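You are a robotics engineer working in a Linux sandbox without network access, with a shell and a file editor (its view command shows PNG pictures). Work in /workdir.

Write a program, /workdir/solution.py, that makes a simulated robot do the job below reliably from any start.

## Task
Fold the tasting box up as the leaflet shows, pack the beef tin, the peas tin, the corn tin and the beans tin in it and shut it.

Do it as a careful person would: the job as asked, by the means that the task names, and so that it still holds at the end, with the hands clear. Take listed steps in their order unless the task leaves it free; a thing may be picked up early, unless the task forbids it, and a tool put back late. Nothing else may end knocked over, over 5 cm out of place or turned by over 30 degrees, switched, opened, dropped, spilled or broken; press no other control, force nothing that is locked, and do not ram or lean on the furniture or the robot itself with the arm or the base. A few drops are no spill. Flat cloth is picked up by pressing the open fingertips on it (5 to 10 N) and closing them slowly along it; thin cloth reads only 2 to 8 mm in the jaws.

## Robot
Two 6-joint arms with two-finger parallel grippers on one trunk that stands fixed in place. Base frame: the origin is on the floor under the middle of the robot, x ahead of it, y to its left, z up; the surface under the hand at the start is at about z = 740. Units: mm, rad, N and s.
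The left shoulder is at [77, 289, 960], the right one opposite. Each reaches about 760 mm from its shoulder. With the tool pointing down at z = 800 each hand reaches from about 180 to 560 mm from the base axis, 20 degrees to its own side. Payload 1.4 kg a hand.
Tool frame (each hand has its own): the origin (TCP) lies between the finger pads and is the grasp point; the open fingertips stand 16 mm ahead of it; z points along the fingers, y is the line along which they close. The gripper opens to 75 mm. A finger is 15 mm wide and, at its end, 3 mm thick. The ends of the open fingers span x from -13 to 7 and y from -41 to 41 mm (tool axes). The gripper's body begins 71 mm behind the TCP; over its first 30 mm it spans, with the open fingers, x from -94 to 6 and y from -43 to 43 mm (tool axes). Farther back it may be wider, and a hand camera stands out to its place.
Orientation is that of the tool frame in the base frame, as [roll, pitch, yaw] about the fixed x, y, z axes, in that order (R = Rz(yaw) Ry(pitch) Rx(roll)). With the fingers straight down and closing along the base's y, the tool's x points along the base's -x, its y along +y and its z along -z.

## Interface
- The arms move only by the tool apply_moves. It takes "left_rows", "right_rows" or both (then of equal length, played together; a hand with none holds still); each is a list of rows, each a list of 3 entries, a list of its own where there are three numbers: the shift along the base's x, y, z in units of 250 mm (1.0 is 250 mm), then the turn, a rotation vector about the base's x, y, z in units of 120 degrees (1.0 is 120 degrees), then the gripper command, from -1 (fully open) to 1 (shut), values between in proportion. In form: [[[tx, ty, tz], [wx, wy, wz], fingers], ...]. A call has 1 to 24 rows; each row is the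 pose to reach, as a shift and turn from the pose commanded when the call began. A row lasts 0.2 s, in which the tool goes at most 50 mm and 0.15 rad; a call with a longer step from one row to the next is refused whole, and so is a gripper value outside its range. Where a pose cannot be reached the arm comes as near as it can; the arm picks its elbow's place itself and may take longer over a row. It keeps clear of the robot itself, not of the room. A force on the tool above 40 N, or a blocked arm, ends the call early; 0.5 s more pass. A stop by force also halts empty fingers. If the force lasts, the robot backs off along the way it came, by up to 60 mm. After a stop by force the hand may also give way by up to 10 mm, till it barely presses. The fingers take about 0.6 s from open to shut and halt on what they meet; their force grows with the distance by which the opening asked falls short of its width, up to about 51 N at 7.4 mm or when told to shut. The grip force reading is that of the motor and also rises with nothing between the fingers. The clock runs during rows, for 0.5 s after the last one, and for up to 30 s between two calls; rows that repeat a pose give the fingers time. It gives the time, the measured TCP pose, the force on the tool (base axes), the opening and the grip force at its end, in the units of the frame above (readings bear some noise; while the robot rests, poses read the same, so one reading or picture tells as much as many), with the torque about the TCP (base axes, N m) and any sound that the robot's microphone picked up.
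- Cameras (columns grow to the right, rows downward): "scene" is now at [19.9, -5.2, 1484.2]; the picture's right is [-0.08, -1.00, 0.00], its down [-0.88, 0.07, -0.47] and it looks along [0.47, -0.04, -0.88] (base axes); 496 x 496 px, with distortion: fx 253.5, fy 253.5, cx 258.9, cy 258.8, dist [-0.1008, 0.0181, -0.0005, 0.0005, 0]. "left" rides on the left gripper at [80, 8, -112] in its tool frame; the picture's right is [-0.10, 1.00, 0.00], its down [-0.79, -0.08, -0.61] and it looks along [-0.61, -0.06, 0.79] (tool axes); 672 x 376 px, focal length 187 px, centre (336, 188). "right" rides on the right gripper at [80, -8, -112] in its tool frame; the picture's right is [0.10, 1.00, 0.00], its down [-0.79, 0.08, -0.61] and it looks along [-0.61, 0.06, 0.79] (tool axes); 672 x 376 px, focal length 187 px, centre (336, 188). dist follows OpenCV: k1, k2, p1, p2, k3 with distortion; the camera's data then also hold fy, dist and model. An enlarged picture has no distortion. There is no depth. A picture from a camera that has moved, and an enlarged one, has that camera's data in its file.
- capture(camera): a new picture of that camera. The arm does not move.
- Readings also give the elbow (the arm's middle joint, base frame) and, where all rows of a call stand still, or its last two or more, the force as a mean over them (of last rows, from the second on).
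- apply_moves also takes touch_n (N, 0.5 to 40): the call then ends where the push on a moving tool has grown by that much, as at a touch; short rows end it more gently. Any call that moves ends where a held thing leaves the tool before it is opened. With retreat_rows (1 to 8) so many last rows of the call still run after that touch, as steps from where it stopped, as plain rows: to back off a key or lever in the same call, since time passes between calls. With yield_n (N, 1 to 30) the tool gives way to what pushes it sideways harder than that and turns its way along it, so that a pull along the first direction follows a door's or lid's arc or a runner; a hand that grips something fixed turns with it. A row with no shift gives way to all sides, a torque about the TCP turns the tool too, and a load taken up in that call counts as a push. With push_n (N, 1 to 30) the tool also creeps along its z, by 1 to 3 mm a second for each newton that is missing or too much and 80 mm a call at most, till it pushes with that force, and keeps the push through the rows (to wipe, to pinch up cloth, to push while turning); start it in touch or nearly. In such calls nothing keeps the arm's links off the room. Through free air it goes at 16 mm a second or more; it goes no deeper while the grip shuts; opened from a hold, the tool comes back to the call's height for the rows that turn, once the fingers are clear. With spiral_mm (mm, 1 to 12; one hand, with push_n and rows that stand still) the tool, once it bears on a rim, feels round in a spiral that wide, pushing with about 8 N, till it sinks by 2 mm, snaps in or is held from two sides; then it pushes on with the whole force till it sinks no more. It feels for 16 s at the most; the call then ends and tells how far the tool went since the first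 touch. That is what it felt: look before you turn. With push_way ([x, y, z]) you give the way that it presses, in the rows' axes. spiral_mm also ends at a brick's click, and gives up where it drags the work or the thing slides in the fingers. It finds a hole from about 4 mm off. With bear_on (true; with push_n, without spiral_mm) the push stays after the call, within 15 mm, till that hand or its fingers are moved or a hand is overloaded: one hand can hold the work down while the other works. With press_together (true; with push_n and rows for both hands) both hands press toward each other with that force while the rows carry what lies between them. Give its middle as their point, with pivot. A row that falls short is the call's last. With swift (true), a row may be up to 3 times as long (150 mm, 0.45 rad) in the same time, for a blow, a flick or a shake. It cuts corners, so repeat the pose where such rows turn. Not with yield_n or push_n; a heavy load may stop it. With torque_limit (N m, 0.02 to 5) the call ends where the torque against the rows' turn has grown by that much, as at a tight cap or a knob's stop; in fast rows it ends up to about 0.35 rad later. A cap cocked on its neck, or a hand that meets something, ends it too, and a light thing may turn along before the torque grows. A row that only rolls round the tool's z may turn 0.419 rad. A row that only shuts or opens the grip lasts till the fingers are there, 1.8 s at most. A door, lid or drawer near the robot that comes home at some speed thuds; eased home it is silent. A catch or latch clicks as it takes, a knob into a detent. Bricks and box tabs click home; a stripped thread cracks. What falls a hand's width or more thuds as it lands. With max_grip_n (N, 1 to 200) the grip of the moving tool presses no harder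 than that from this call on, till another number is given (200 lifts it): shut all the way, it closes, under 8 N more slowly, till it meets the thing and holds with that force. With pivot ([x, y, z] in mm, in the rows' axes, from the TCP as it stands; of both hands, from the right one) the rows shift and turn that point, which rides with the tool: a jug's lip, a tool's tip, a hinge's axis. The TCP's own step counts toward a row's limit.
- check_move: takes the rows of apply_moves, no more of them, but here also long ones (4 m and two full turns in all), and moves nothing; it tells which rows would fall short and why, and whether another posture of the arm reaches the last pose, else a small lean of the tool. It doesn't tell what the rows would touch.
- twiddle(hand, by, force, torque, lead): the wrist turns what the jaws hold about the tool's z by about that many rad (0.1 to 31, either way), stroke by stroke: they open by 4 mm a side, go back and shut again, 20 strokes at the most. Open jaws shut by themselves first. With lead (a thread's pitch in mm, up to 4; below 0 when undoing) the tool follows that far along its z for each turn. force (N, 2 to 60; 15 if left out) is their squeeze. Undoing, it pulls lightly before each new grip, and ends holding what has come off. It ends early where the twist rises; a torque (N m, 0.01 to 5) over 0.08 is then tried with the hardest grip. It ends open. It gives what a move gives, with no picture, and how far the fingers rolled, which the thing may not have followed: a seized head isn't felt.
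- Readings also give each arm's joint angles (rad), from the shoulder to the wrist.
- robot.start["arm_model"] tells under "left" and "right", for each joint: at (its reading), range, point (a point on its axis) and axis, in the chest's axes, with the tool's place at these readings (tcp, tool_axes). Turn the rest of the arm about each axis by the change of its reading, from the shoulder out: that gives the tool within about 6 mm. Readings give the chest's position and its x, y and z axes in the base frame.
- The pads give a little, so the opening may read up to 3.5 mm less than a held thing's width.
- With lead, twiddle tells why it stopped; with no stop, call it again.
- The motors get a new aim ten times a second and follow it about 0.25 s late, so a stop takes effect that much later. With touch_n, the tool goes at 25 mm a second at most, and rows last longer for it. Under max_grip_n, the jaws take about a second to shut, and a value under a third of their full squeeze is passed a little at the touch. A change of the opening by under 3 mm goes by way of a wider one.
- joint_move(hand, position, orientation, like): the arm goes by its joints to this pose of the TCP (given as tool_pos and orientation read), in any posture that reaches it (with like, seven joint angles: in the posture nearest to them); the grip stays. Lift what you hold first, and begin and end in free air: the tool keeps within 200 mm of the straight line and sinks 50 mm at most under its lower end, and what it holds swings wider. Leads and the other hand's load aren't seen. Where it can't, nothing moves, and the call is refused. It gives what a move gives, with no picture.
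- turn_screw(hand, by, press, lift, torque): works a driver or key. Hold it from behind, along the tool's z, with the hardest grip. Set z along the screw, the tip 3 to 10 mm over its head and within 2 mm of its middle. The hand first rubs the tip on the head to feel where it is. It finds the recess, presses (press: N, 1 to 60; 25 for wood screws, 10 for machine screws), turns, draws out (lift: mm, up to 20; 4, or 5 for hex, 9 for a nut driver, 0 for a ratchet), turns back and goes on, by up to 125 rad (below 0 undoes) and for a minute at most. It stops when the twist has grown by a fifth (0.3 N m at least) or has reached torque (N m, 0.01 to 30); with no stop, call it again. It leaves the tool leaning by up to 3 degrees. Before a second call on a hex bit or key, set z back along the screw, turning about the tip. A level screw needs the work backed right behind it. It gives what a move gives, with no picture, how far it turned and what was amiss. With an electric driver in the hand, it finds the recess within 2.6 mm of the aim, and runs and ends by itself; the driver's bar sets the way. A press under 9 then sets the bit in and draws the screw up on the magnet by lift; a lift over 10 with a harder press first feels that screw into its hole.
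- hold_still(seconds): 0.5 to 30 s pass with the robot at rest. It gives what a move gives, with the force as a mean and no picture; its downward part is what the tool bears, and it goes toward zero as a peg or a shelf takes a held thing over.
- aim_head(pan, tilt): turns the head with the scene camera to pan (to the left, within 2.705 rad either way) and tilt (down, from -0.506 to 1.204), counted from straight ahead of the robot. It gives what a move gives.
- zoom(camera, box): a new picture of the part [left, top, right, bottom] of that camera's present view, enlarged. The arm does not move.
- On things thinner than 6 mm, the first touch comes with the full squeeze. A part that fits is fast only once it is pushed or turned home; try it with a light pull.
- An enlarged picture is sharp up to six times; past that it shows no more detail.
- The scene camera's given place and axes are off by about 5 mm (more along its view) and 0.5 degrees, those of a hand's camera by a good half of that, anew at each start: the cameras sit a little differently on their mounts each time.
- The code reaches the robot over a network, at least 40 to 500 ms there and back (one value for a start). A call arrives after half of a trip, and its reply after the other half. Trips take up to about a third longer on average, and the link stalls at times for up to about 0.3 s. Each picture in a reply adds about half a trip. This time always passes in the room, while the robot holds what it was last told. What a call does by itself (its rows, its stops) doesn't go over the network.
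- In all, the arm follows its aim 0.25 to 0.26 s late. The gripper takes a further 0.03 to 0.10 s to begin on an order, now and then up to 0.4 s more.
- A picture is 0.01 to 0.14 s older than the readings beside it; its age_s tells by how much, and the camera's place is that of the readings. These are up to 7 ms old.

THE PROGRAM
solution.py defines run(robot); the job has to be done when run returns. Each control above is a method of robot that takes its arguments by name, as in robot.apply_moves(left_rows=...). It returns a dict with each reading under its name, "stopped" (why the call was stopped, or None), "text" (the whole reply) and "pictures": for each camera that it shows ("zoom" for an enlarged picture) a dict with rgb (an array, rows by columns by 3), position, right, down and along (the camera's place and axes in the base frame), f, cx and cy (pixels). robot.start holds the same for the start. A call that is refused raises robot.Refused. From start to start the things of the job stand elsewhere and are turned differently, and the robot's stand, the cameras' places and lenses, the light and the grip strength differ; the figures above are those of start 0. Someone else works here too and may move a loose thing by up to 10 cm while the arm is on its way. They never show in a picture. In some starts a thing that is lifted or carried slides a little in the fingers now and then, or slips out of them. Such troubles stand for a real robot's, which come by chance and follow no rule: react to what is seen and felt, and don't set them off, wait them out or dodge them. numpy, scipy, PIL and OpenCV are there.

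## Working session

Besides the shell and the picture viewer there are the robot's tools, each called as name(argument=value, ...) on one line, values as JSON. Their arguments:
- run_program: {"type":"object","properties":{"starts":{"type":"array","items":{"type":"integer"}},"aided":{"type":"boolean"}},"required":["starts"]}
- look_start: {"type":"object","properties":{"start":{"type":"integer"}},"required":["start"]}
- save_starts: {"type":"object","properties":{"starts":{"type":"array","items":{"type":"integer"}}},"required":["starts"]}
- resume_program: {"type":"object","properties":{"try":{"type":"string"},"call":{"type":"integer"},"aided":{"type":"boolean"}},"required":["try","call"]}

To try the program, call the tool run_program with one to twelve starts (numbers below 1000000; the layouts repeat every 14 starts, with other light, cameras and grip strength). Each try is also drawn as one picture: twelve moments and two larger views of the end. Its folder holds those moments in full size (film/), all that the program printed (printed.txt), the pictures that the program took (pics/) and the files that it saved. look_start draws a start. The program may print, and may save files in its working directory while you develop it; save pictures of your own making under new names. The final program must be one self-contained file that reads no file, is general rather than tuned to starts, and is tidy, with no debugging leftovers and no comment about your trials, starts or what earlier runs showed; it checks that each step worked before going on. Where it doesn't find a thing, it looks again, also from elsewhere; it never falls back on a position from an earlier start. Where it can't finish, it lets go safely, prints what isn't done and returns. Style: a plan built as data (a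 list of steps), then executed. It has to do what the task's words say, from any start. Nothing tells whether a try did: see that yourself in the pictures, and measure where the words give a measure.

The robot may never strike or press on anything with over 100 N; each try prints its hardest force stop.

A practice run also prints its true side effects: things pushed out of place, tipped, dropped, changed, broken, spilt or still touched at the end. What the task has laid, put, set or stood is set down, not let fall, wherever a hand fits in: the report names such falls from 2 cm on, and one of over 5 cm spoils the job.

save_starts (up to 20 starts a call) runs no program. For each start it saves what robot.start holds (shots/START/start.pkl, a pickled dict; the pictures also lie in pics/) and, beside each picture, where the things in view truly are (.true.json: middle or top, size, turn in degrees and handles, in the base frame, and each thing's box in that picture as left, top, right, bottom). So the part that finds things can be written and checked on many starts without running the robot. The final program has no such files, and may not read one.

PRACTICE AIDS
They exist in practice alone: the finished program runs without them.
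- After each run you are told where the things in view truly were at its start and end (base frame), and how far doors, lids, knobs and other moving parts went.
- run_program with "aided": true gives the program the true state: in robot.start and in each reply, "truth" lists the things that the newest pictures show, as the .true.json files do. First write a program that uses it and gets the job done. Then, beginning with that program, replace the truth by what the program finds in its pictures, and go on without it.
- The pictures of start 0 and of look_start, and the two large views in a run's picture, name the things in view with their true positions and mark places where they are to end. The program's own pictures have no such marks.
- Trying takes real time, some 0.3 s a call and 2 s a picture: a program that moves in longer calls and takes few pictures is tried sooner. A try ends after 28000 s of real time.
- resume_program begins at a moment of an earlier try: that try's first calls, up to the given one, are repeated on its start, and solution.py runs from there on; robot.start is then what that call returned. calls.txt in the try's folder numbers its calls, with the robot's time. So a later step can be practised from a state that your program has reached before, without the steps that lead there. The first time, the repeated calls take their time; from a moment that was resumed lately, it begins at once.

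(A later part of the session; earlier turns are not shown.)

```bash
cd /workdir; wc -l src/*.py; cat src/a_geometry.py src/b_motion.py
```

```text
  204 src/a_geometry.py
  231 src/b_motion.py
  281 src/c_vision.py
  173 src/d_job.py
  393 src/e_skills.py
  171 src/f_pack.py
  116 src/g_plan.py
  126 src/z_dev.py
 1695 total
"""Fold the tasting box, pack the four tins in it and shut it.

Lengths are in mm and angles in degrees unless a name or comment says otherwise.
Box frame: u to the right, v from the front wall to the lid, w up from the table,
with the origin under the middle of the box's floor. Moves are written for the
right hand and mirrored in u for the left.
"""
from collections import namedtuple

import cv2
import numpy as np
from scipy.optimize import least_squares
from scipy.spatial.transform import Rotation, Slerp

HANDS = ("left", "right")
SIGN = {"left": -1, "right": 1}
OTHER = {"left": "right", "right": "left"}
TABLE = 740.0
UP = np.array([0.0, 0.0, 1.0])


class Hitch(Exception):
    """An action did not go as meant; the hands withdraw and the step is looked at again."""


# ---------------------------------------------------------------- geometry

def sin(angle):
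    return np.sin(np.radians(angle))


def cos(angle):
    return np.cos(np.radians(angle))


def norm(vector):
    return float(np.linalg.norm(vector))


def unit(vector):
    return np.asarray(vector, float) / norm(vector)


def spin(axis, radians):
    """Rotation matrix about a unit axis."""
    x, y, z = axis
    k = np.array([[0, -z, y], [z, 0, -x], [-y, x, 0]])
    return np.eye(3) + np.sin(radians) * k + (1 - np.cos(radians)) * k @ k


def yawed(angle):
    return spin(UP, np.radians(angle))


def rotvec(matrix):
    return Rotation.from_matrix(matrix).as_rotvec()


def matrix_of(vector):
    return Rotation.from_rotvec(vector).as_matrix()


def tool_axes(along, spine):
    """Tool axes with z along the fingers and x, the camera's side, as near `spine` as can be."""
    z = unit(along)
    x = unit(spine - z * np.dot(spine, z))
    return np.column_stack([x, np.cross(z, x), z])


def pointing(lean=0, tilt=0):
    """Fingers down, turned by `lean` toward the box's middle and by `tilt` toward +v."""
    return np.array([-sin(lean), cos(lean) * sin(tilt), -cos(lean) * cos(tilt)])


def compass(angle):
    """A level direction in the box frame: 0 is +v, 180 is -v and 270 is +u."""
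    return np.array([-sin(angle), cos(angle), 0.0])


NEAR, OUTWARD = compass(180), compass(270)


class Way(namedtuple("Way", "point axes gap finger", defaults=(0.0, 0))):
    """A pose of a hand in the base frame, with the jaws `gap` apart. `point` is the tip of
    the finger on the tool's +y or -y side (finger 1 or -1), or the middle between the tips."""

    @property
    def tip(self):
        return self.point - self.axes[:, 1] * self.finger * self.gap / 2

    def moved(self, shift):
        return self._replace(point=self.point + shift)

    def raised(self, height):
        return self.moved(UP * height)

    def backed(self, distance):
        return self.moved(-distance * self.axes[:, 2])

    def opened(self, gap):
        return Way(self.tip, self.axes, gap)


# ---------------------------------------------------------------- the box and the tins

CARD = 3.0
Panel = namedtuple("Panel", "parent crease outward outline")


def mirrored(half):
    return half + [(-u, v) for u, v in half[::-1]]


def blank_panels():
    """Each panel of the flat blank: its parent, a point on its crease, the way it
    lies from there and its outline, anticlockwise."""
    panels = {
        "floor": Panel(None, (0, 0), (0, 1), mirrored([(86.5, -74), (86.5, 74)])),
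        "front wall": Panel("floor", (0, -74), (0, -1), mirrored([(87, -121), (87, -74)])),
        "wall top": Panel("front wall", (0, -121), (0, -1), mirrored([(83, -127.6), (83, -121)])),
        "inner wall": Panel("wall top", (0, -127.6), (0, -1),
                            mirrored([(62, -173.5), (80, -171.5), (83, -127.6)])),
        "back wall": Panel("floor", (0, 74), (0, 1), mirrored([(86, 74), (86, 121)])),
        "lid": Panel("back wall", (0, 121), (0, 1), mirrored([(82, 121), (82, 257)])),
        "tuck": Panel("lid", (0, 257), (0, 1), mirrored([(76, 257), (65, 296)])),
    }
    for hand, s in SIGN.items():
        side = hand + " side"
        for name, parent, (u, v), (du, dv), outline in (
            ("side", "floor", (86.5, 0), (1, 0), [(86.5, -71), (133.5, -71), (133.5, 71), (86.5, 71)]),
            ("front ear", side, (110, -70.7), (0, -1),
             [(89, -129.5), (121, -129.5), (131.5, -110), (131.5, -70.7), (89, -70.7)]),
            ("back ear", side, (110, 70.7), (0, 1),
             [(89, 70.7), (131.5, 70.7), (131.5, 104.5), (121, 124), (89, 124)]),
            ("wing", "lid", (82, 190), (1, 0),
             [(82, 126), (89, 126), (97, 130), (105, 139), (113, 152), (120, 167), (120, 236), (82, 250)]),
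        ):
            panels[f"{hand} {name}"] = Panel(parent, (s * u, v), (s * du, dv),
                                             [(s * a, b) for a, b in outline][::s])
    return panels


PANELS = blank_panels()
BLANK_OUTLINE = np.array(mirrored([
    (30, -171.5), (32, -174.5), (62, -174.5), (64, -171.5), (80, -171.5), (83, -122), (87, -122),
    (89, -129.5), (121, -129.5), (131.5, -110), (131.5, -71), (133.5, -71), (133.5, 71), (131.5, 71),
    (131.5, 104.5), (121, 124), (89, 124), (89, 126), (97, 130), (105, 139), (113, 152), (120, 167),
    (120, 236), (82, 250), (82, 257), (76, 257), (65, 296)]))


class Box:
    """Where the box lies (yaw 0: its lid away from the robot) and how far each crease is folded."""

    def __init__(self, x, y, yaw, angles=None):
        self.pose = np.array([x, y, yaw], float)
        self.angles = dict(angles or dict.fromkeys(list(PANELS)[1:], 0.0))
        self.origin = np.array([x, y, TABLE])
        self.axes = yawed(yaw - 90)

    def __getitem__(self, crease):
        return self.angles[crease]

    def vector(self, hand, vector):
        return self.axes @ np.multiply(vector, (SIGN[hand], 1, 1))

    def local(self, hand, point):
        return self.axes.T @ (point - self.origin) * (SIGN[hand], 1, 1)

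    def way(self, hand, point, along, spine, gap=0.0, finger=None):
        """A Way from box coordinates; `finger` is the direction in which the working finger lies."""
        axes = tool_axes(self.vector(hand, along), self.vector(hand, spine))
        side = 0 if finger is None else int(np.sign(axes[:, 1] @ self.vector(hand, finger)))
        return Way(self.origin + self.vector(hand, point), axes, gap, side)

    def slabs(self):
        """Each panel's outline in the base frame, on its lower and on its upper face."""
        frames, slabs = {None: (self.axes, self.origin)}, {}
        for name, (parent, crease, (du, dv), outline) in PANELS.items():
            fold = spin((dv, -du, 0), np.radians(self.angles.get(name, 0)))
            hinge = np.array([*crease, CARD / 2])
            axes, origin = frames[parent]
            axes, origin = frames[name] = axes @ fold, origin + axes @ (hinge - fold @ hinge)
            lower = origin + np.array(outline) @ axes[:, :2].T
            slabs[name] = np.array([lower, lower + CARD * axes[:, 2]])
        return slabs


def on_lid(wall, lid, along, off=0):
    """(v, w) of a point `along` the lid from its crease and `off` its inner face."""
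    slope = wall + lid
    return (74 + 47 * cos(wall) + along * cos(slope) - off * sin(slope),
            CARD / 2 + 47 * sin(wall) + along * sin(slope) + off * cos(slope))


TIN = np.array([66.0, 52.0, 20.0])
TIN_TOP, TIN_LABEL = np.array([64.0, 50.0, 20.0]), np.array([54.0, 32.0, 20.0])
TIN_CORNERS = np.array([(a, b, c) for c in (-1, 1) for a, b in ((-1, -1), (1, -1), (1, 1), (-1, 1))]) / 2
# Colours as (log red/green, log blue/green), counted from the white table top.
TIN_COLOURS = {"beef tin": (0.75, -0.05), "peas tin": (-0.42, -0.33),
               "corn tin": (0.19, -0.95), "beans tin": (-0.35, 0.38)}
CARD_COLOUR = np.array([0.16, -0.26])
Tin = namedtuple("Tin", "centre axes")


# ---------------------------------------------------------------- the arms

JOINTS = [0, 1, 3, 4, 5, 6]
TIP = 16.0
STROKE = 75.0
DOWN = [0, 0, -1]


class Arm:
    """One arm's kinematics. `offsets` (rad) and `shift` turn its joint readings into its true
    pose, and `mount` is how its camera truly sits (shift and rotation vector in the tool frame)."""

    def __init__(self, model, chest):
        self.rest = np.array(model["at"])[JOINTS]
        self.limits = np.array(model["range"])[JOINTS].T + [[0.07], [-0.07]]
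        self.limits[0, 2] += 0.2
        self.points = np.array(model["point"])[JOINTS] + chest
        self.directions = [unit(axis) for axis in np.array(model["axis"])[JOINTS]]
        self.axes = Rotation.from_matrix(np.transpose(model["tool_axes"])).as_matrix()
        self.tip = np.array(model["tcp"]) + chest + TIP * self.axes[:, 2]
        self.offsets, self.shift, self.mount = np.zeros(6), np.zeros(3), np.zeros(6)

    def forward(self, joints, aside=0.0):
        """Place, axes and Jacobian of the point `aside` from the tip along the tool's y."""
        turn, shift, points, directions = np.eye(3), np.zeros(3), [], []
        for point, direction, angle in zip(self.points, self.directions, joints - self.rest):
            points.append(turn @ point + shift)
            directions.append(turn @ direction)
            step = spin(directions[-1], angle)
            turn, shift = step @ turn, points[-1] + step @ (shift - points[-1])
        tip = turn @ (self.tip + aside * self.axes[:, 1]) + shift
        jacobian = np.vstack([np.cross(directions, tip - np.array(points)).T, np.transpose(directions)])
        return tip, turn @ self.axes, jacobian

    def truly(self, joints, aside=0.0):
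        tip, axes, jacobian = self.forward(joints + self.offsets, aside)
        return tip + self.shift, axes, jacobian

    def inverse(self, way, joints):
        """Joint readings that bring the way's point there, with the tool turned off the way's
        axes by no more than the reach demands; also what is left of the distance and turn."""
        weights = np.array([1, 1, 1, 20, 20, 20])
        for _ in range(60):
            point, axes, jacobian = self.truly(joints, way.finger * way.gap / 2)
            error = np.r_[way.point - point, rotvec(way.axes @ axes.T)] * weights
            jacobian = jacobian * weights[:, None]
            for _ in range(2):
                step = np.linalg.solve(jacobian.T @ jacobian + 10 * np.eye(6), jacobian.T @ error)
                jacobian[:, np.where(step < 0, joints <= self.limits[0], joints >= self.limits[1])] = 0
            if norm(step) < 2e-4:
                break
            joints = np.clip(joints + step * min(1, 0.3 / np.abs(step).max()), *self.limits)
        return joints, norm(error)

    def posture(self, way):
        seeds = [np.array([0.6, 0.7, 1.6, 0.6, 1.57, roll]) for roll in (-1.2, 1.2)]
        return min((self.inverse(way, seed) for seed in seeds), key=lambda found: found[1])

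    def reachable(self, way):
        """The way itself, or the same point with the least turned tool that gets there."""
        joints, _ = self.posture(way)
        return Way(*self.truly(joints)[:2], way.gap), joints

    def corrected(self, way, joints, sign):
        """A read pose as it truly is (sign 1), or a true pose as it will read (sign -1)."""
        pair = self.forward(joints), self.truly(joints)
        (tip0, axes0, _), (tip1, axes1, _) = pair[::sign]
        return Way(way.tip + tip1 - tip0, axes1 @ axes0.T @ way.axes, way.gap)


class Hands:
    """Moves the fingertips along Ways and keeps track of what each arm was last told."""

    def __init__(self, robot):
        self.robot, self.reply, self.heard = robot, robot.start, []
        chest = np.array(robot.start["chest position"])
        self.arms = {hand: Arm(robot.start["arm_model"][hand], chest) for hand in HANDS}
        self.told, self.aim = {}, {}
        for hand in HANDS:
            self.rebase(hand, min(STROKE, self.reply[hand + "_opening"]))

    def call(self, control, **arguments):
        try:
            reply = getattr(self.robot, control)(**arguments)
        except self.robot.Refused as refusal:
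            raise Hitch(f"{control} was refused: {refusal}") from refusal
        if "left_tool_pos" in reply:
            self.reply = reply
        if reply.get("heard"):
            self.heard.append(reply["heard"])
        return reply

    def joints(self, hand):
        return np.array(self.reply[hand + "_joint angles"])[JOINTS]

    def reading(self, hand):
        axes = Rotation.from_euler("xyz", self.reply[hand + "_orientation"]).as_matrix()
        return Way(self.reply[hand + "_tool_pos"] + TIP * axes[:, 2], axes, self.reply[hand + "_opening"])

    def actual(self, hand):
        return self.arms[hand].corrected(self.reading(hand), self.joints(hand), 1)

    def fingertip(self, hand, way):
        """Where the way's working finger, or the middle between the tips, has got to."""
        now = self.actual(hand)
        return now.point + now.axes[:, 1] * way.finger * now.gap / 2

    def lag(self, hand):
        return self.actual(hand).point - self.aim[hand].point

    def rebase(self, hand, gap=None):
        """Count further moves from where the hand is, after a call that moved its command."""
        gap = self.aim[hand].gap if gap is None else gap
        self.told[hand] = self.reading(hand).opened(gap)
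        self.aim[hand] = self.actual(hand).opened(gap)

    def anchor(self, hand):
        """In free air: give the arm its aim anew, as an absolute pose."""
        told = self.told[hand]
        try:
            self.call("joint_move", hand=hand, position=told.backed(TIP).point.tolist(),
                      orientation=Rotation.from_matrix(told.axes).as_euler("xyz").tolist())
        except Hitch:
            aim = self.aim[hand]
            self.rebase(hand)
            self.go(hand, aim, rest=1)

    def rows(self, hand, ways, step):
        """The ways cut into rows, each as a pair: the true pose and the pose to tell the arm."""
        arm, rows = self.arms[hand], []
        start, joints = self.aim[hand], arm.posture(self.aim[hand])[0]
        for way in ways:
            end, end_joints = arm.reachable(way)
            turns = [start.axes, end.axes]
            if norm(rotvec(end.axes @ start.axes.T)) > 1:
                turns[1:1] = [arm.truly(q)[1] for q in np.linspace(joints, end_joints, 13)[1:-1]]
            sweep = max(norm(rotvec(b @ a.T)) for a, b in zip(turns, turns[1:])) * (len(turns) - 1)
            count = max(1, int(np.ceil(max(norm(end.point - start.point) / step, sweep / 0.12) - 1e-3)))
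            turning = Slerp(np.linspace(0, 1, len(turns)), Rotation.from_matrix(turns))
            for share in np.linspace(0, 1, count + 1)[1:]:
                row = Way(start.point + share * (end.point - start.point), turning(share).as_matrix(),
                          start.gap + share * (end.gap - start.gap))
                joints, _ = arm.inverse(row, joints)
                row = Way(*arm.truly(joints)[:2], row.gap)
                rows.append((row, arm.corrected(row, joints, -1)))
            start = end
        return rows

    def row_of(self, hand, told):
        start = self.told[hand]
        return [((told.backed(TIP).point - start.backed(TIP).point) / 250).tolist(),
                (rotvec(told.axes @ start.axes.T) / np.radians(120)).tolist(),
                float(np.clip(1 - 2 * told.gap / STROKE, -1, 1))]

    def in_reach(self, hand, ways):
        arm = self.arms[hand]
        rows = [self.row_of(hand, arm.corrected(*arm.reachable(way), -1)) for way in ways]
        return hand + " hand would fall short" not in self.call("check_move", **{hand + "_rows": rows})

    def go(self, hand, ways, **options):
        self.move({hand: [ways] if isinstance(ways, Way) else ways}, **options)

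    def move(self, ways, step=36, rest=0, slack=35, carrying=False, **options):
        """Take each hand through its ways, `step` a row, and stand for `rest` rows at the end.
        A hand that ends more than `slack` off its aim has been held up."""
        rows = {hand: self.rows(hand, path, step) for hand, path in ways.items()}
        count = max(map(len, rows.values())) + rest
        rows = {hand: part + part[-1:] * (count - len(part)) for hand, part in rows.items()}
        for first in range(0, count, 24):
            parts = {hand: part[first:first + 24] for hand, part in rows.items()}
            stop = self.call("apply_moves", **options, **{
                hand + "_rows": [self.row_of(hand, told) for _, told in part] for hand, part in parts.items()
            })["stopped"]
            for hand, part in parts.items():
                self.aim[hand], self.told[hand] = part[-1]
            if not stop and all(norm(self.lag(hand)) < slack for hand in ways):
                continue
            for hand in ways:
                self.rebase(hand)
            if carrying or "held thing left" not in (stop or ""):
                raise Hitch(stop or "a hand did not get where it was sent")
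            reached = first + int(stop.split("row ")[1].split()[0]) - 1
            remaining = {hand: [aim for aim, _ in part[reached:]] for hand, part in rows.items()}
            return self.move(remaining, step=min(40, 1.3 * step), slack=slack, **options)

    def settle(self, hand, way, sag=(0, 0, 0), **options):
        """Go to the way and make up for the sag; gives the shift of the aim that this took."""
        shift = np.array(sag, float)
        for attempt in range(3):
            self.go(hand, way.moved(shift), rest=1, **options)
            miss = way.point - self.fingertip(hand, way)
            if np.abs(miss).max() < 1.5 or attempt == 2:
                return shift
            shift = shift + 0.8 * miss

    def approach(self, hand, way, clearance=150, **options):
        """Cross at `clearance` over the table and come straight down to the way."""
        height, here = TABLE + clearance, self.aim[hand]
        above = [pose.raised(height - pose.point[2]) for pose in (here, way) if pose.point[2] < height - 10]
        self.go(hand, above + [way], rest=1, **options)

    def press(self, hand, force, **options):
        """Creep down from just above something till the fingers push on it and sink no more."""
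        for _ in range(4):
            height = self.reading(hand).point[2]
            self.go(hand, self.aim[hand], rest=3 if force > 10 else 8, slack=90, push_n=force, push_way=DOWN, **options)
            self.rebase(hand)
            if force > 10 or height - self.reading(hand).point[2] < 5:
                return

    def grip(self, hand, gap, **options):
        self.go(hand, self.aim[hand].opened(gap), rest=3, **options)

    def lift(self, hand, height):
        self.go(hand, self.aim[hand].raised(height))
        self.anchor(hand)

    def park(self, hands=HANDS):
        """Up and out to the sides, where the arms hide nothing from the head."""
        ways = {}
        for hand in hands:
            here = self.aim[hand]
            home = Way(np.array([250, -SIGN[hand] * 430, TABLE + 180]), tool_axes(DOWN, (-1, 0, 0)), here.gap)
            if norm(here.point - home.point) > 5:
                ways[hand] = [here.raised(max(0, TABLE + 140 - here.point[2])), home]
        if ways:
            self.move(ways)
        for hand in ways:
            self.anchor(hand)
```

```bash
cd /workdir; cat src/e_skills.py
```

```text
# ---------------------------------------------------------------- getting ready

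SHOULDER = {hand: np.array([77.0, -SIGN[hand] * 289]) for hand in HANDS}


def take_bearings(job):
    """Look at the flat blank from many poses of each hand, to learn where the hands truly are."""
    hands, eyes = job.hands, job.eyes
    box, views = job.see_box(), []
    stand = Box(400, box.pose[1] / 2, 0)
    for hand in HANDS:
        for index, (point, lean, tilt, side) in enumerate(SURVEY):
            way = stand.way(hand, point, pointing(lean, tilt), compass(side), STROKE)
            hands.go(hand, way if index else [way.raised(50), way], rest=2, slack=50)
            views.append((hand, eyes.capture(hand)))
        hands.park()
    head_view = job.box_pictures(box)[0]
    if misfit(head_view, box) > 2:
        raise Hitch("the blank has been moved")
    job.box, used = eyes.calibrate(box, head_view, views)
    for hand in HANDS:
        hands.rebase(hand)
        hands.anchor(hand)
    job.notes["views used"] = used


def slide(hands, paths, force):
    """Press the fingertips on something and draw it over the table, each hand along its path of Ways."""
    aims = {}
    for hand, path in paths.items():
        sag = hands.settle(hand, path[0].raised(12), step=20)
        hands.go(hand, path[0].moved(sag).raised(1), step=4)
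        hands.press(hand, force)
        offset = hands.aim[hand].point - path[0].point
        if offset[2] < -10:
            raise Hitch("the finger has found nothing to press on")
        aims[hand] = [way.moved(offset) for way in path]
    ends = {hand: path[-1].point for hand, path in aims.items()}
    for _ in range(4):
        hands.move(aims, step=12, rest=2, slack=90, push_n=force, push_way=DOWN)
        misses = {hand: (ends[hand] - hands.actual(hand).point) * (1, 1, 0) for hand in paths}
        if max(map(norm, misses.values())) < 5:
            break
        aims = {hand: [path[-1].moved(0.8 * misses[hand])] for hand, path in aims.items()}
    eased = {hand: hands.aim[hand].moved(hands.lag(hand) * (0.8, 0.8, 0)) for hand in paths}
    hands.move({hand: [way, way.raised(60)] for hand, way in eased.items()}, slack=90)


def distance_to_path(points, a, b):
    """How far each of the points lies from each segment from `a` to one of `b`."""
    run = b - a
    share = np.clip((points - a) @ run.T / ((run ** 2).sum(axis=1) + 1e-6), 0, 1)
    return np.linalg.norm(points[:, None] - a - share[..., None] * run, axis=2)


def outline_points(box):
    corners = np.concatenate([slab[0, :, :2] for slab in box.slabs().values()])
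    hull = cv2.convexHull(np.float32(corners))[:, 0]
    return np.concatenate([np.linspace(a, b, 12) for a, b in zip(hull, np.roll(hull, -1, axis=0))])


def side_of(job, name):
    return "left" if job.tins[name].centre[1] > job.box.pose[1] else "right"


def awkwardness(job, name, places):
    """For each place of a tin, how far it is from being out of the way and easy to grasp."""
    hand = side_of(job, name)
    reach = np.linalg.norm(places - SHOULDER[hand], axis=1)
    others = np.array([tin.centre[:2] for other, tin in job.tins.items() if other != name])

    def nearest(points):
        return np.linalg.norm(places[:, None] - points, axis=2).min(axis=1)

    wants = [reach - 235, 440 - reach, -SIGN[hand] * places[:, 1] - 215, 440 - np.abs(places[:, 1]),
             places[:, 0] - job.edge - 30, nearest(others) - 90, nearest(outline_points(job.box)) - 45]
    return -np.min(wants, axis=0)


def tin_errands(job):
    """For each tin that lies awkwardly: the cost of sliding it, its name and a better place."""
    errands = []
    places = np.mgrid[250:520:10, -420:430:10].reshape(2, -1).T.astype(float)
    for name, tin in job.tins.items():
        start = tin.centre[:2]
        if not in_tray(job, name) and awkwardness(job, name, start[None])[0] > 0:
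            others = np.array([other.centre[:2] for other in job.tins.values() if other is not tin])
            cost = np.linalg.norm(places - start, axis=1) + 20 * np.maximum(awkwardness(job, name, places) + 22, 0)
            for points, room in ((others, 80), (outline_points(job.box), 45)):
                room = min(room, np.linalg.norm(points - start, axis=1).min())
                cost += 20 * np.maximum(room - distance_to_path(points, start, places).min(axis=0), 0)
            errands.append((cost.min(), name, places[cost.argmin()]))
    return sorted(errands)


def fingertip_at(hand, point, swing=0):
    """The shut fingertip at a point, slanted as the distance from the shoulder asks."""
    outward = np.r_[point[:2] - SHOULDER[hand], 0]
    slant = np.interp(norm(outward), (130, 240, 400, 600), (-25, 0, 0, 35))
    return Way(point, tool_axes(unit(outward) * sin(slant) - UP * cos(slant), yawed(SIGN[hand] * swing) @ -outward))


def move_tin_aside(job):
    """Slide the most easily moved of the awkwardly lying tins to a better place."""
    hands = job.hands
    _, name, place = tin_errands(job)[0]
    hand = side_of(job, name)
    for swing in (0, 45, 90, -45):
        start, goal = (fingertip_at(hand, np.r_[at, TABLE + TIN[2]], swing) for at in (job.tins[name].centre[:2], place))
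        if hands.in_reach(hand, [start.raised(70), start, goal]):
            break
    hands.approach(hand, start.raised(40), clearance=90)
    seen = job.tin_in(job.eyes.capture(hand), name)
    if seen is not None:
        job.tins[name] = seen
        if norm(seen.centre[:2] - start.point[:2]) > 25:
            raise Hitch(f"the {name} has been moved")
        start = fingertip_at(hand, seen.centre + UP * TIN[2] / 2, swing)
    slide(hands, {hand: [start, goal]}, force=4)
    job.tins[name] = job.tins[name]._replace(centre=np.r_[place, TABLE + TIN[2] / 2])
    hands.park()
    job.see_tins([other for other in job.tins if side_of(job, other) == hand and not in_tray(job, other)])


def slide_box(job, x):
    """Slide the box to lie straight before the robot at x: by both its side flaps while they
    lie flat, and by a pinch on the right side once that stands."""
    hands, box = job.hands, job.box
    change = (x, 0, 0) - box.pose
    change[2] = np.clip(change[2], -45, 45)
    shares = np.linspace(0, 1, 2 + int((norm(change[:2]) + 2 * abs(change[2])) / 10))
    stages = [Box(*(box.pose + share * change), box.angles) for share in shares]
    if box["right side"] < 60:
        paths = {hand: [fingertip_at(hand, stage.origin + stage.vector(hand, (105, 0, CARD))) for stage in stages]
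                 for hand in HANDS}
        for hand, path in paths.items():
            hands.approach(hand, path[0].raised(50), clearance=110)
        slide(hands, paths, force=6)
    else:
        point = 86.5 + 32 * cos(box["right side"]), 0, 32
        path = [stage.way("right", point, pointing(), NEAR) for stage in stages]
        hands.approach("right", path[0].opened(36).raised(45))
        sag = hands.settle("right", path[0].opened(36), step=15)
        hands.grip("right", 0)
        hands.go("right", [way.moved(sag).raised(3) for way in path] + [path[-1].moved(sag)], step=12, rest=1)
        hands.grip("right", 36)
    job.box = stages[-1]
    hands.park()
    job.see_box()


# ---------------------------------------------------------------- folding

def hold_down(job, hand, point, along=pointing(22), spine=NEAR, force=20):
    """Pin the box to the table with shut fingertips, and see where it lies now."""
    before = job.box
    way = before.way(hand, (*point, CARD + 12), along, spine)
    job.hands.approach(hand, way.raised(45))
    job.hands.go(hand, way, step=15, rest=1)
    job.hands.press(hand, force, bear_on=True)
    if norm(job.see_box().pose - before.pose) > 12:
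        raise Hitch("the box has been moved")
    return job.box


def fold_flap(job, hand, crease, hinge, length, v, tilt, overfold):
    """Work a pad under the edge of a flap that lies on the table, raise the flap and press it
    over to `overfold`, from where it springs back to upright."""
    hands, edge, radius = job.hands, hinge + length, 0.72 * length

    def pad(u, w, gap=38):
        return job.box.way(hand, (u, v, w), pointing(21, tilt), NEAR, gap, finger=(1, 0, 0))

    def pad_now():
        u, _, w = job.box.local(hand, hands.fingertip(hand, pad(0, 0)))
        return u, np.degrees(np.arctan2(w - CARD / 2, u - hinge)) % 360

    def caught_edge(depth):
        hands.go(hand, [pad(edge + 9, 8), pad(edge + 9, -2)], step=8)
        hands.go(hand, pad(edge - depth, -2), step=8, slack=120, push_n=4, push_way=DOWN)
        for share, inward in zip(np.linspace(0.2, 0.72, 5), (depth, depth, depth, (depth + 64) / 2, 64)):
            hands.go(hand, pad(edge - inward, share * length + 1), step=3, slack=120)
            if hands.lag(hand) @ job.box.vector(hand, (1, 0, 0)) < 16:
                return False
        return True

    hands.approach(hand, pad(edge + 12, 14))
    for depth in (76, 80, 86, 92):
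        if job.box[crease] > 25:
            hands.go(hand, [pad(edge + 9, 6), pad(hinge + radius + 3, 8),
                            pad(hinge + radius * cos(35) + 5, radius * sin(35))], step=10)
            break
        if caught_edge(depth):
            break
        hands.go(hand, [pad(hinge + 20, 70), pad(edge + 12, 55)], slack=90)
        hands.anchor(hand)
        job.see_box({crease: 8})
    else:
        raise Hitch(f"the {crease} keeps slipping off the finger")
    for angle, gap in ((90, 38), (120, 28), (138, 20)):
        u, w = hinge + radius * cos(angle) - 20 * sin(angle), CARD / 2 + radius * sin(angle) + 4 * cos(angle)
        hands.go(hand, pad(u, w, gap), step=8, slack=90)
    for _ in range(20):
        u_now, angle = pad_now()
        if angle > overfold - 0.7:
            break
        u += np.clip(0.5 * (hinge + radius * cos(angle + 5) - u_now), -3, 3)
        w -= min(2.5, 0.5 + 1.2 * radius * np.radians(overfold - angle))
        hands.go(hand, pad(u, w, 20), step=4, slack=90)
    job.notes[crease] = angle
    hands.go(hand, [pad(hinge + (radius + 3) * cos(a), (radius + 3) * sin(a), 20) for a in (140, 115, 90, 70)]
             + [pad(hinge + 25, 80, 20)])


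def overfold_for(job, crease, first, rest):
    """How far to press a flap: `first`, or after a try that left it short of `rest`, so much farther."""
    if crease in job.notes and job.box[crease] > 60:
        return job.notes[crease] + rest - job.box[crease]
    return first


def fold_side(job, hand):
    overfold = overfold_for(job, hand + " side", 149, 85)
    hold_down(job, OTHER[hand], (42, -15))
    fold_flap(job, hand, hand + " side", 86.5, 47, 0, 0, overfold)


def fold_wing(job, hand):
    overfold = overfold_for(job, hand + " wing", 173, 94)
    hold_down(job, OTHER[hand], (45, 190), pointing(22, 12))
    fold_flap(job, hand, hand + " wing", 82, 38, 190, 12, overfold)


def round_corner(end, angle, radius=42):
    """A point on an ear that is folded in by `angle`, at the front (end -1) or back (1) corner."""
    return 87 - radius * sin(angle), end * (70.7 + radius * cos(angle)), 22


def fold_front_ear(job, hand):
    hands, box = job.hands, hold_down(job, OTHER[hand], (25, -15))

    def tip(angle, lean, radius=42):
        along = pointing(lean, np.interp(angle, (10, 70), (0, 22)))
        return box.way(hand, round_corner(-1, angle, radius), along, compass(305))

    hands.approach(hand, tip(-50, 30, 46).backed(80))
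    hands.go(hand, tip(-50, 30, 46), step=25)
    hands.go(hand, [tip(*stage) for stage in ((-20, 30), (10, 30), (40, 26), (65, 22), (90, 18), (115, 12), (132, 8))],
             step=15, rest=1)
    hands.go(hand, [tip(angle, 15) for angle in (105, 75, 45)] + [tip(45, 15).moved(box.vector(hand, (35, 0, 80)))])


def fold_back_ear(job, hand):
    """Sweep the ear in with the inner finger, then squeeze it against the side between the jaws."""
    hands, box = job.hands, hold_down(job, OTHER[hand], (25, -15))

    def inner(angle, lean, gap, radius=42):
        return box.way(hand, round_corner(1, angle, radius), pointing(lean), compass(175), gap, finger=(-1, 0, 0))

    def astride(v, gap):
        return box.way(hand, (88.5, v, 20), pointing(), NEAR, gap, finger=(1, 0, 0))

    hands.approach(hand, inner(-55, 28, 20, 44).backed(80))
    hands.go(hand, inner(-55, 28, 20, 44), step=25)
    hands.go(hand, [inner(*stage) for stage in ((-20, 28, 20), (10, 26, 30), (40, 18, 50), (65, 8, 65),
                                                (90, 0, 60), (115, 0, 50))] + [astride(42, 30)], step=15)
    hands.go(hand, [astride(38, 18), astride(36, 7)], step=15, rest=3)
    hands.grip(hand, 50)
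    hands.go(hand, hands.aim[hand].raised(70))


def raise_front(job):
    """Work a pad under the long front flap and swing it up against the ears."""
    hands, hand = job.hands, "right"
    hold_down(job, "left", (35, -15))

    def pad(v, w, lean=0, gap=STROKE):
        return job.box.way(hand, (15, v, w), pointing(lean, 18), OUTWARD, gap, finger=(0, -1, 0))

    def swung(angle, radius, lean, gap):
        return pad(-74 - radius * cos(angle), CARD / 2 + radius * sin(angle), lean, gap)

    def push_in(depth):
        hands.go(hand, [pad(-180, 8), pad(-180, -2)], step=8)
        hands.go(hand, pad(-171.5 + depth, -2), step=6, slack=90, push_n=4, push_way=DOWN)

    def caught_edge():
        push_in(44)
        for w in range(8, 51, 6):
            hands.go(hand, pad(-127.5 + 1.5 * (97.5 - np.sqrt(97.5 ** 2 - w * w)), w), step=3, slack=90)
            if hands.lag(hand) @ job.box.axes[:, 1] > -12:
                return False
        return True

    hands.approach(hand, pad(-181, 14))
    for _ in range(5):
        caught = caught_edge()
        hands.go(hand, [pad(-161, 50), pad(-176, 45)])
        hands.anchor(hand)
        job.see_box({"front wall": 0, "wall top": 12})
        if caught:
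            break
    push_in(20)
    for stage in ((12, 77, 0, 75), (25, 77, 0, 75), (40, 77, 5, 65), (55, 77, 10, 55), (70, 77, 15, 45),
                  (85, 76, 20, 35), (100, 74, 25, 30), (112, 72, 25, 30)):
        hands.go(hand, swung(*stage), step=8, slack=60)
    hands.go(hand, [swung(angle, radius, 25, gap) for angle, radius, gap in (
        (90, 76, 30), (65, 76, 40), (45, 80, 50), (40, 115, 60), (55, 150, 60))])


def roll_front(job):
    """Roll the front flap over the ears, with the outer finger backing the wall, and squeeze it shut."""
    hands, hand = job.hands, "right"
    box = hold_down(job, "left", (35, -15))

    def inner(v, w, tilt=15, gap=0):
        return box.way(hand, (20, v, w), pointing(25, tilt), OUTWARD, gap, finger=(0, 1, 0))

    def swung(angle, radius=76):
        return inner(-74 - radius * cos(angle), CARD / 2 + radius * sin(angle))

    hands.approach(hand, inner(-155, 120))
    hands.go(hand, [swung(38, 90), swung(45)])
    for angle in (70, 90, 105):
        hands.go(hand, [swung(angle - 10), swung(angle)], step=10)
    for angle, tilt, outside in ((60, 15, 80), (80, 15, 80), (100, 15, 80), (115, 8, 76), (130, 8, 76), (145, 8, 76)):
        v = -69 + 34 * sin(angle)
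        hands.go(hand, inner(v, 48 + 34 * cos(angle), tilt, v + outside), step=8, rest=1)
    hands.go(hand, inner(-51, 16, -2, 28), step=5, rest=1)
    hands.go(hand, inner(-70, 16, -2), rest=4)
    hands.grip(hand, 30)
    hands.go(hand, hands.aim[hand].moved(box.vector(hand, (25, 0, 60))))
    hands.anchor(hand)
    hands.heard.clear()
    hands.go(hand, box.way(hand, (40, -69, 75), pointing(15), NEAR), rest=2)
    hands.settle(hand, box.way(hand, (40, -69, 60), pointing(15), NEAR))
    for force in (8, 14, 20):
        hands.press(hand, force)
    job.notes["clicks"] = " ".join(hands.heard).count("click")


def hold_tray(job):
    return hold_down(job, "left", (38, -22), pointing(25, 9), OUTWARD, 16)


def raise_back(job):
    """Take the lid lightly by a wing and swing it up against the back ears."""
    hands, hand = job.hands, "right"
    box = hold_tray(job)

    def on_wing(wall, tilt, gap=0, along=92):
        return box.way(hand, (81, *on_lid(wall, 0, along, 17)), pointing(0, tilt), NEAR, gap)

    wall = box["back wall"]
    start = on_wing(wall, 20 + wall / 2, 30, 94)
    hands.approach(hand, start.backed(70))
    sag = hands.settle(hand, start, step=20)
    hands.go(hand, start.opened(0).moved(sag), rest=5, max_grip_n=12)
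    for angle, tilt in ((25, 35), (50, 48), (70, 56), (82, 60), (92, 62)):
        if angle > wall + 10:
            hands.go(hand, [on_wing(angle - 10, tilt - 3).moved(sag), on_wing(angle, tilt).moved(sag)], step=15, rest=1)
    hands.go(hand, [on_wing(75, 55).moved(sag), on_wing(55, 45).moved(sag)], step=15)
    hands.grip(hand, 30, max_grip_n=200)
    hands.go(hand, hands.aim[hand].backed(70))


def fold_tuck(job):
    """Draw the lid up by a finger behind its end, pinch the tuck flap and twist it over."""
    hands, hand = job.hands, "right"
    box = hold_tray(job)
    slope = box["back wall"] + 0.75 * box["lid"]

    def hook(wall, along, tilt, gap, off=0):
        return box.way(hand, (30, *on_lid(wall, 0, along, off)), pointing(20, tilt), OUTWARD, gap, finger=(0, 1, 0))

    def pinch(wall, tilt, gap=0):
        v, w = on_lid(wall, 0, 134)
        return box.way(hand, (30, v - 12 * sin(tilt), w + 12 * cos(tilt)), pointing(20, tilt), OUTWARD, gap)

    start = hook(slope, 182, 22, STROKE, -22)
    hands.approach(hand, start.backed(70), clearance=190)
    hands.go(hand, start, rest=1)
    hands.go(hand, [hook(slope, 170, 22, STROKE, -10), hook(55, 162, 20, 70), hook(70, 155, 14, 55),
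                    hook(84, 148, 6, 36)], step=15, rest=1)
    sag = hands.settle(hand, pinch(84, 2, 24))
    hands.go(hand, pinch(84, 2).moved(sag), rest=4)
    for wall, tilt in ((75, 20), (62, 38), (50, 50), (42, 57), (38, 66), (34, 73)):
        hands.go(hand, pinch(wall, tilt).moved(sag), step=12, rest=1)
    hands.grip(hand, 70)
    clear = hands.aim[hand].backed(40)
    hands.go(hand, [clear, clear.moved(box.vector(hand, (0, 20, 50)))])
```

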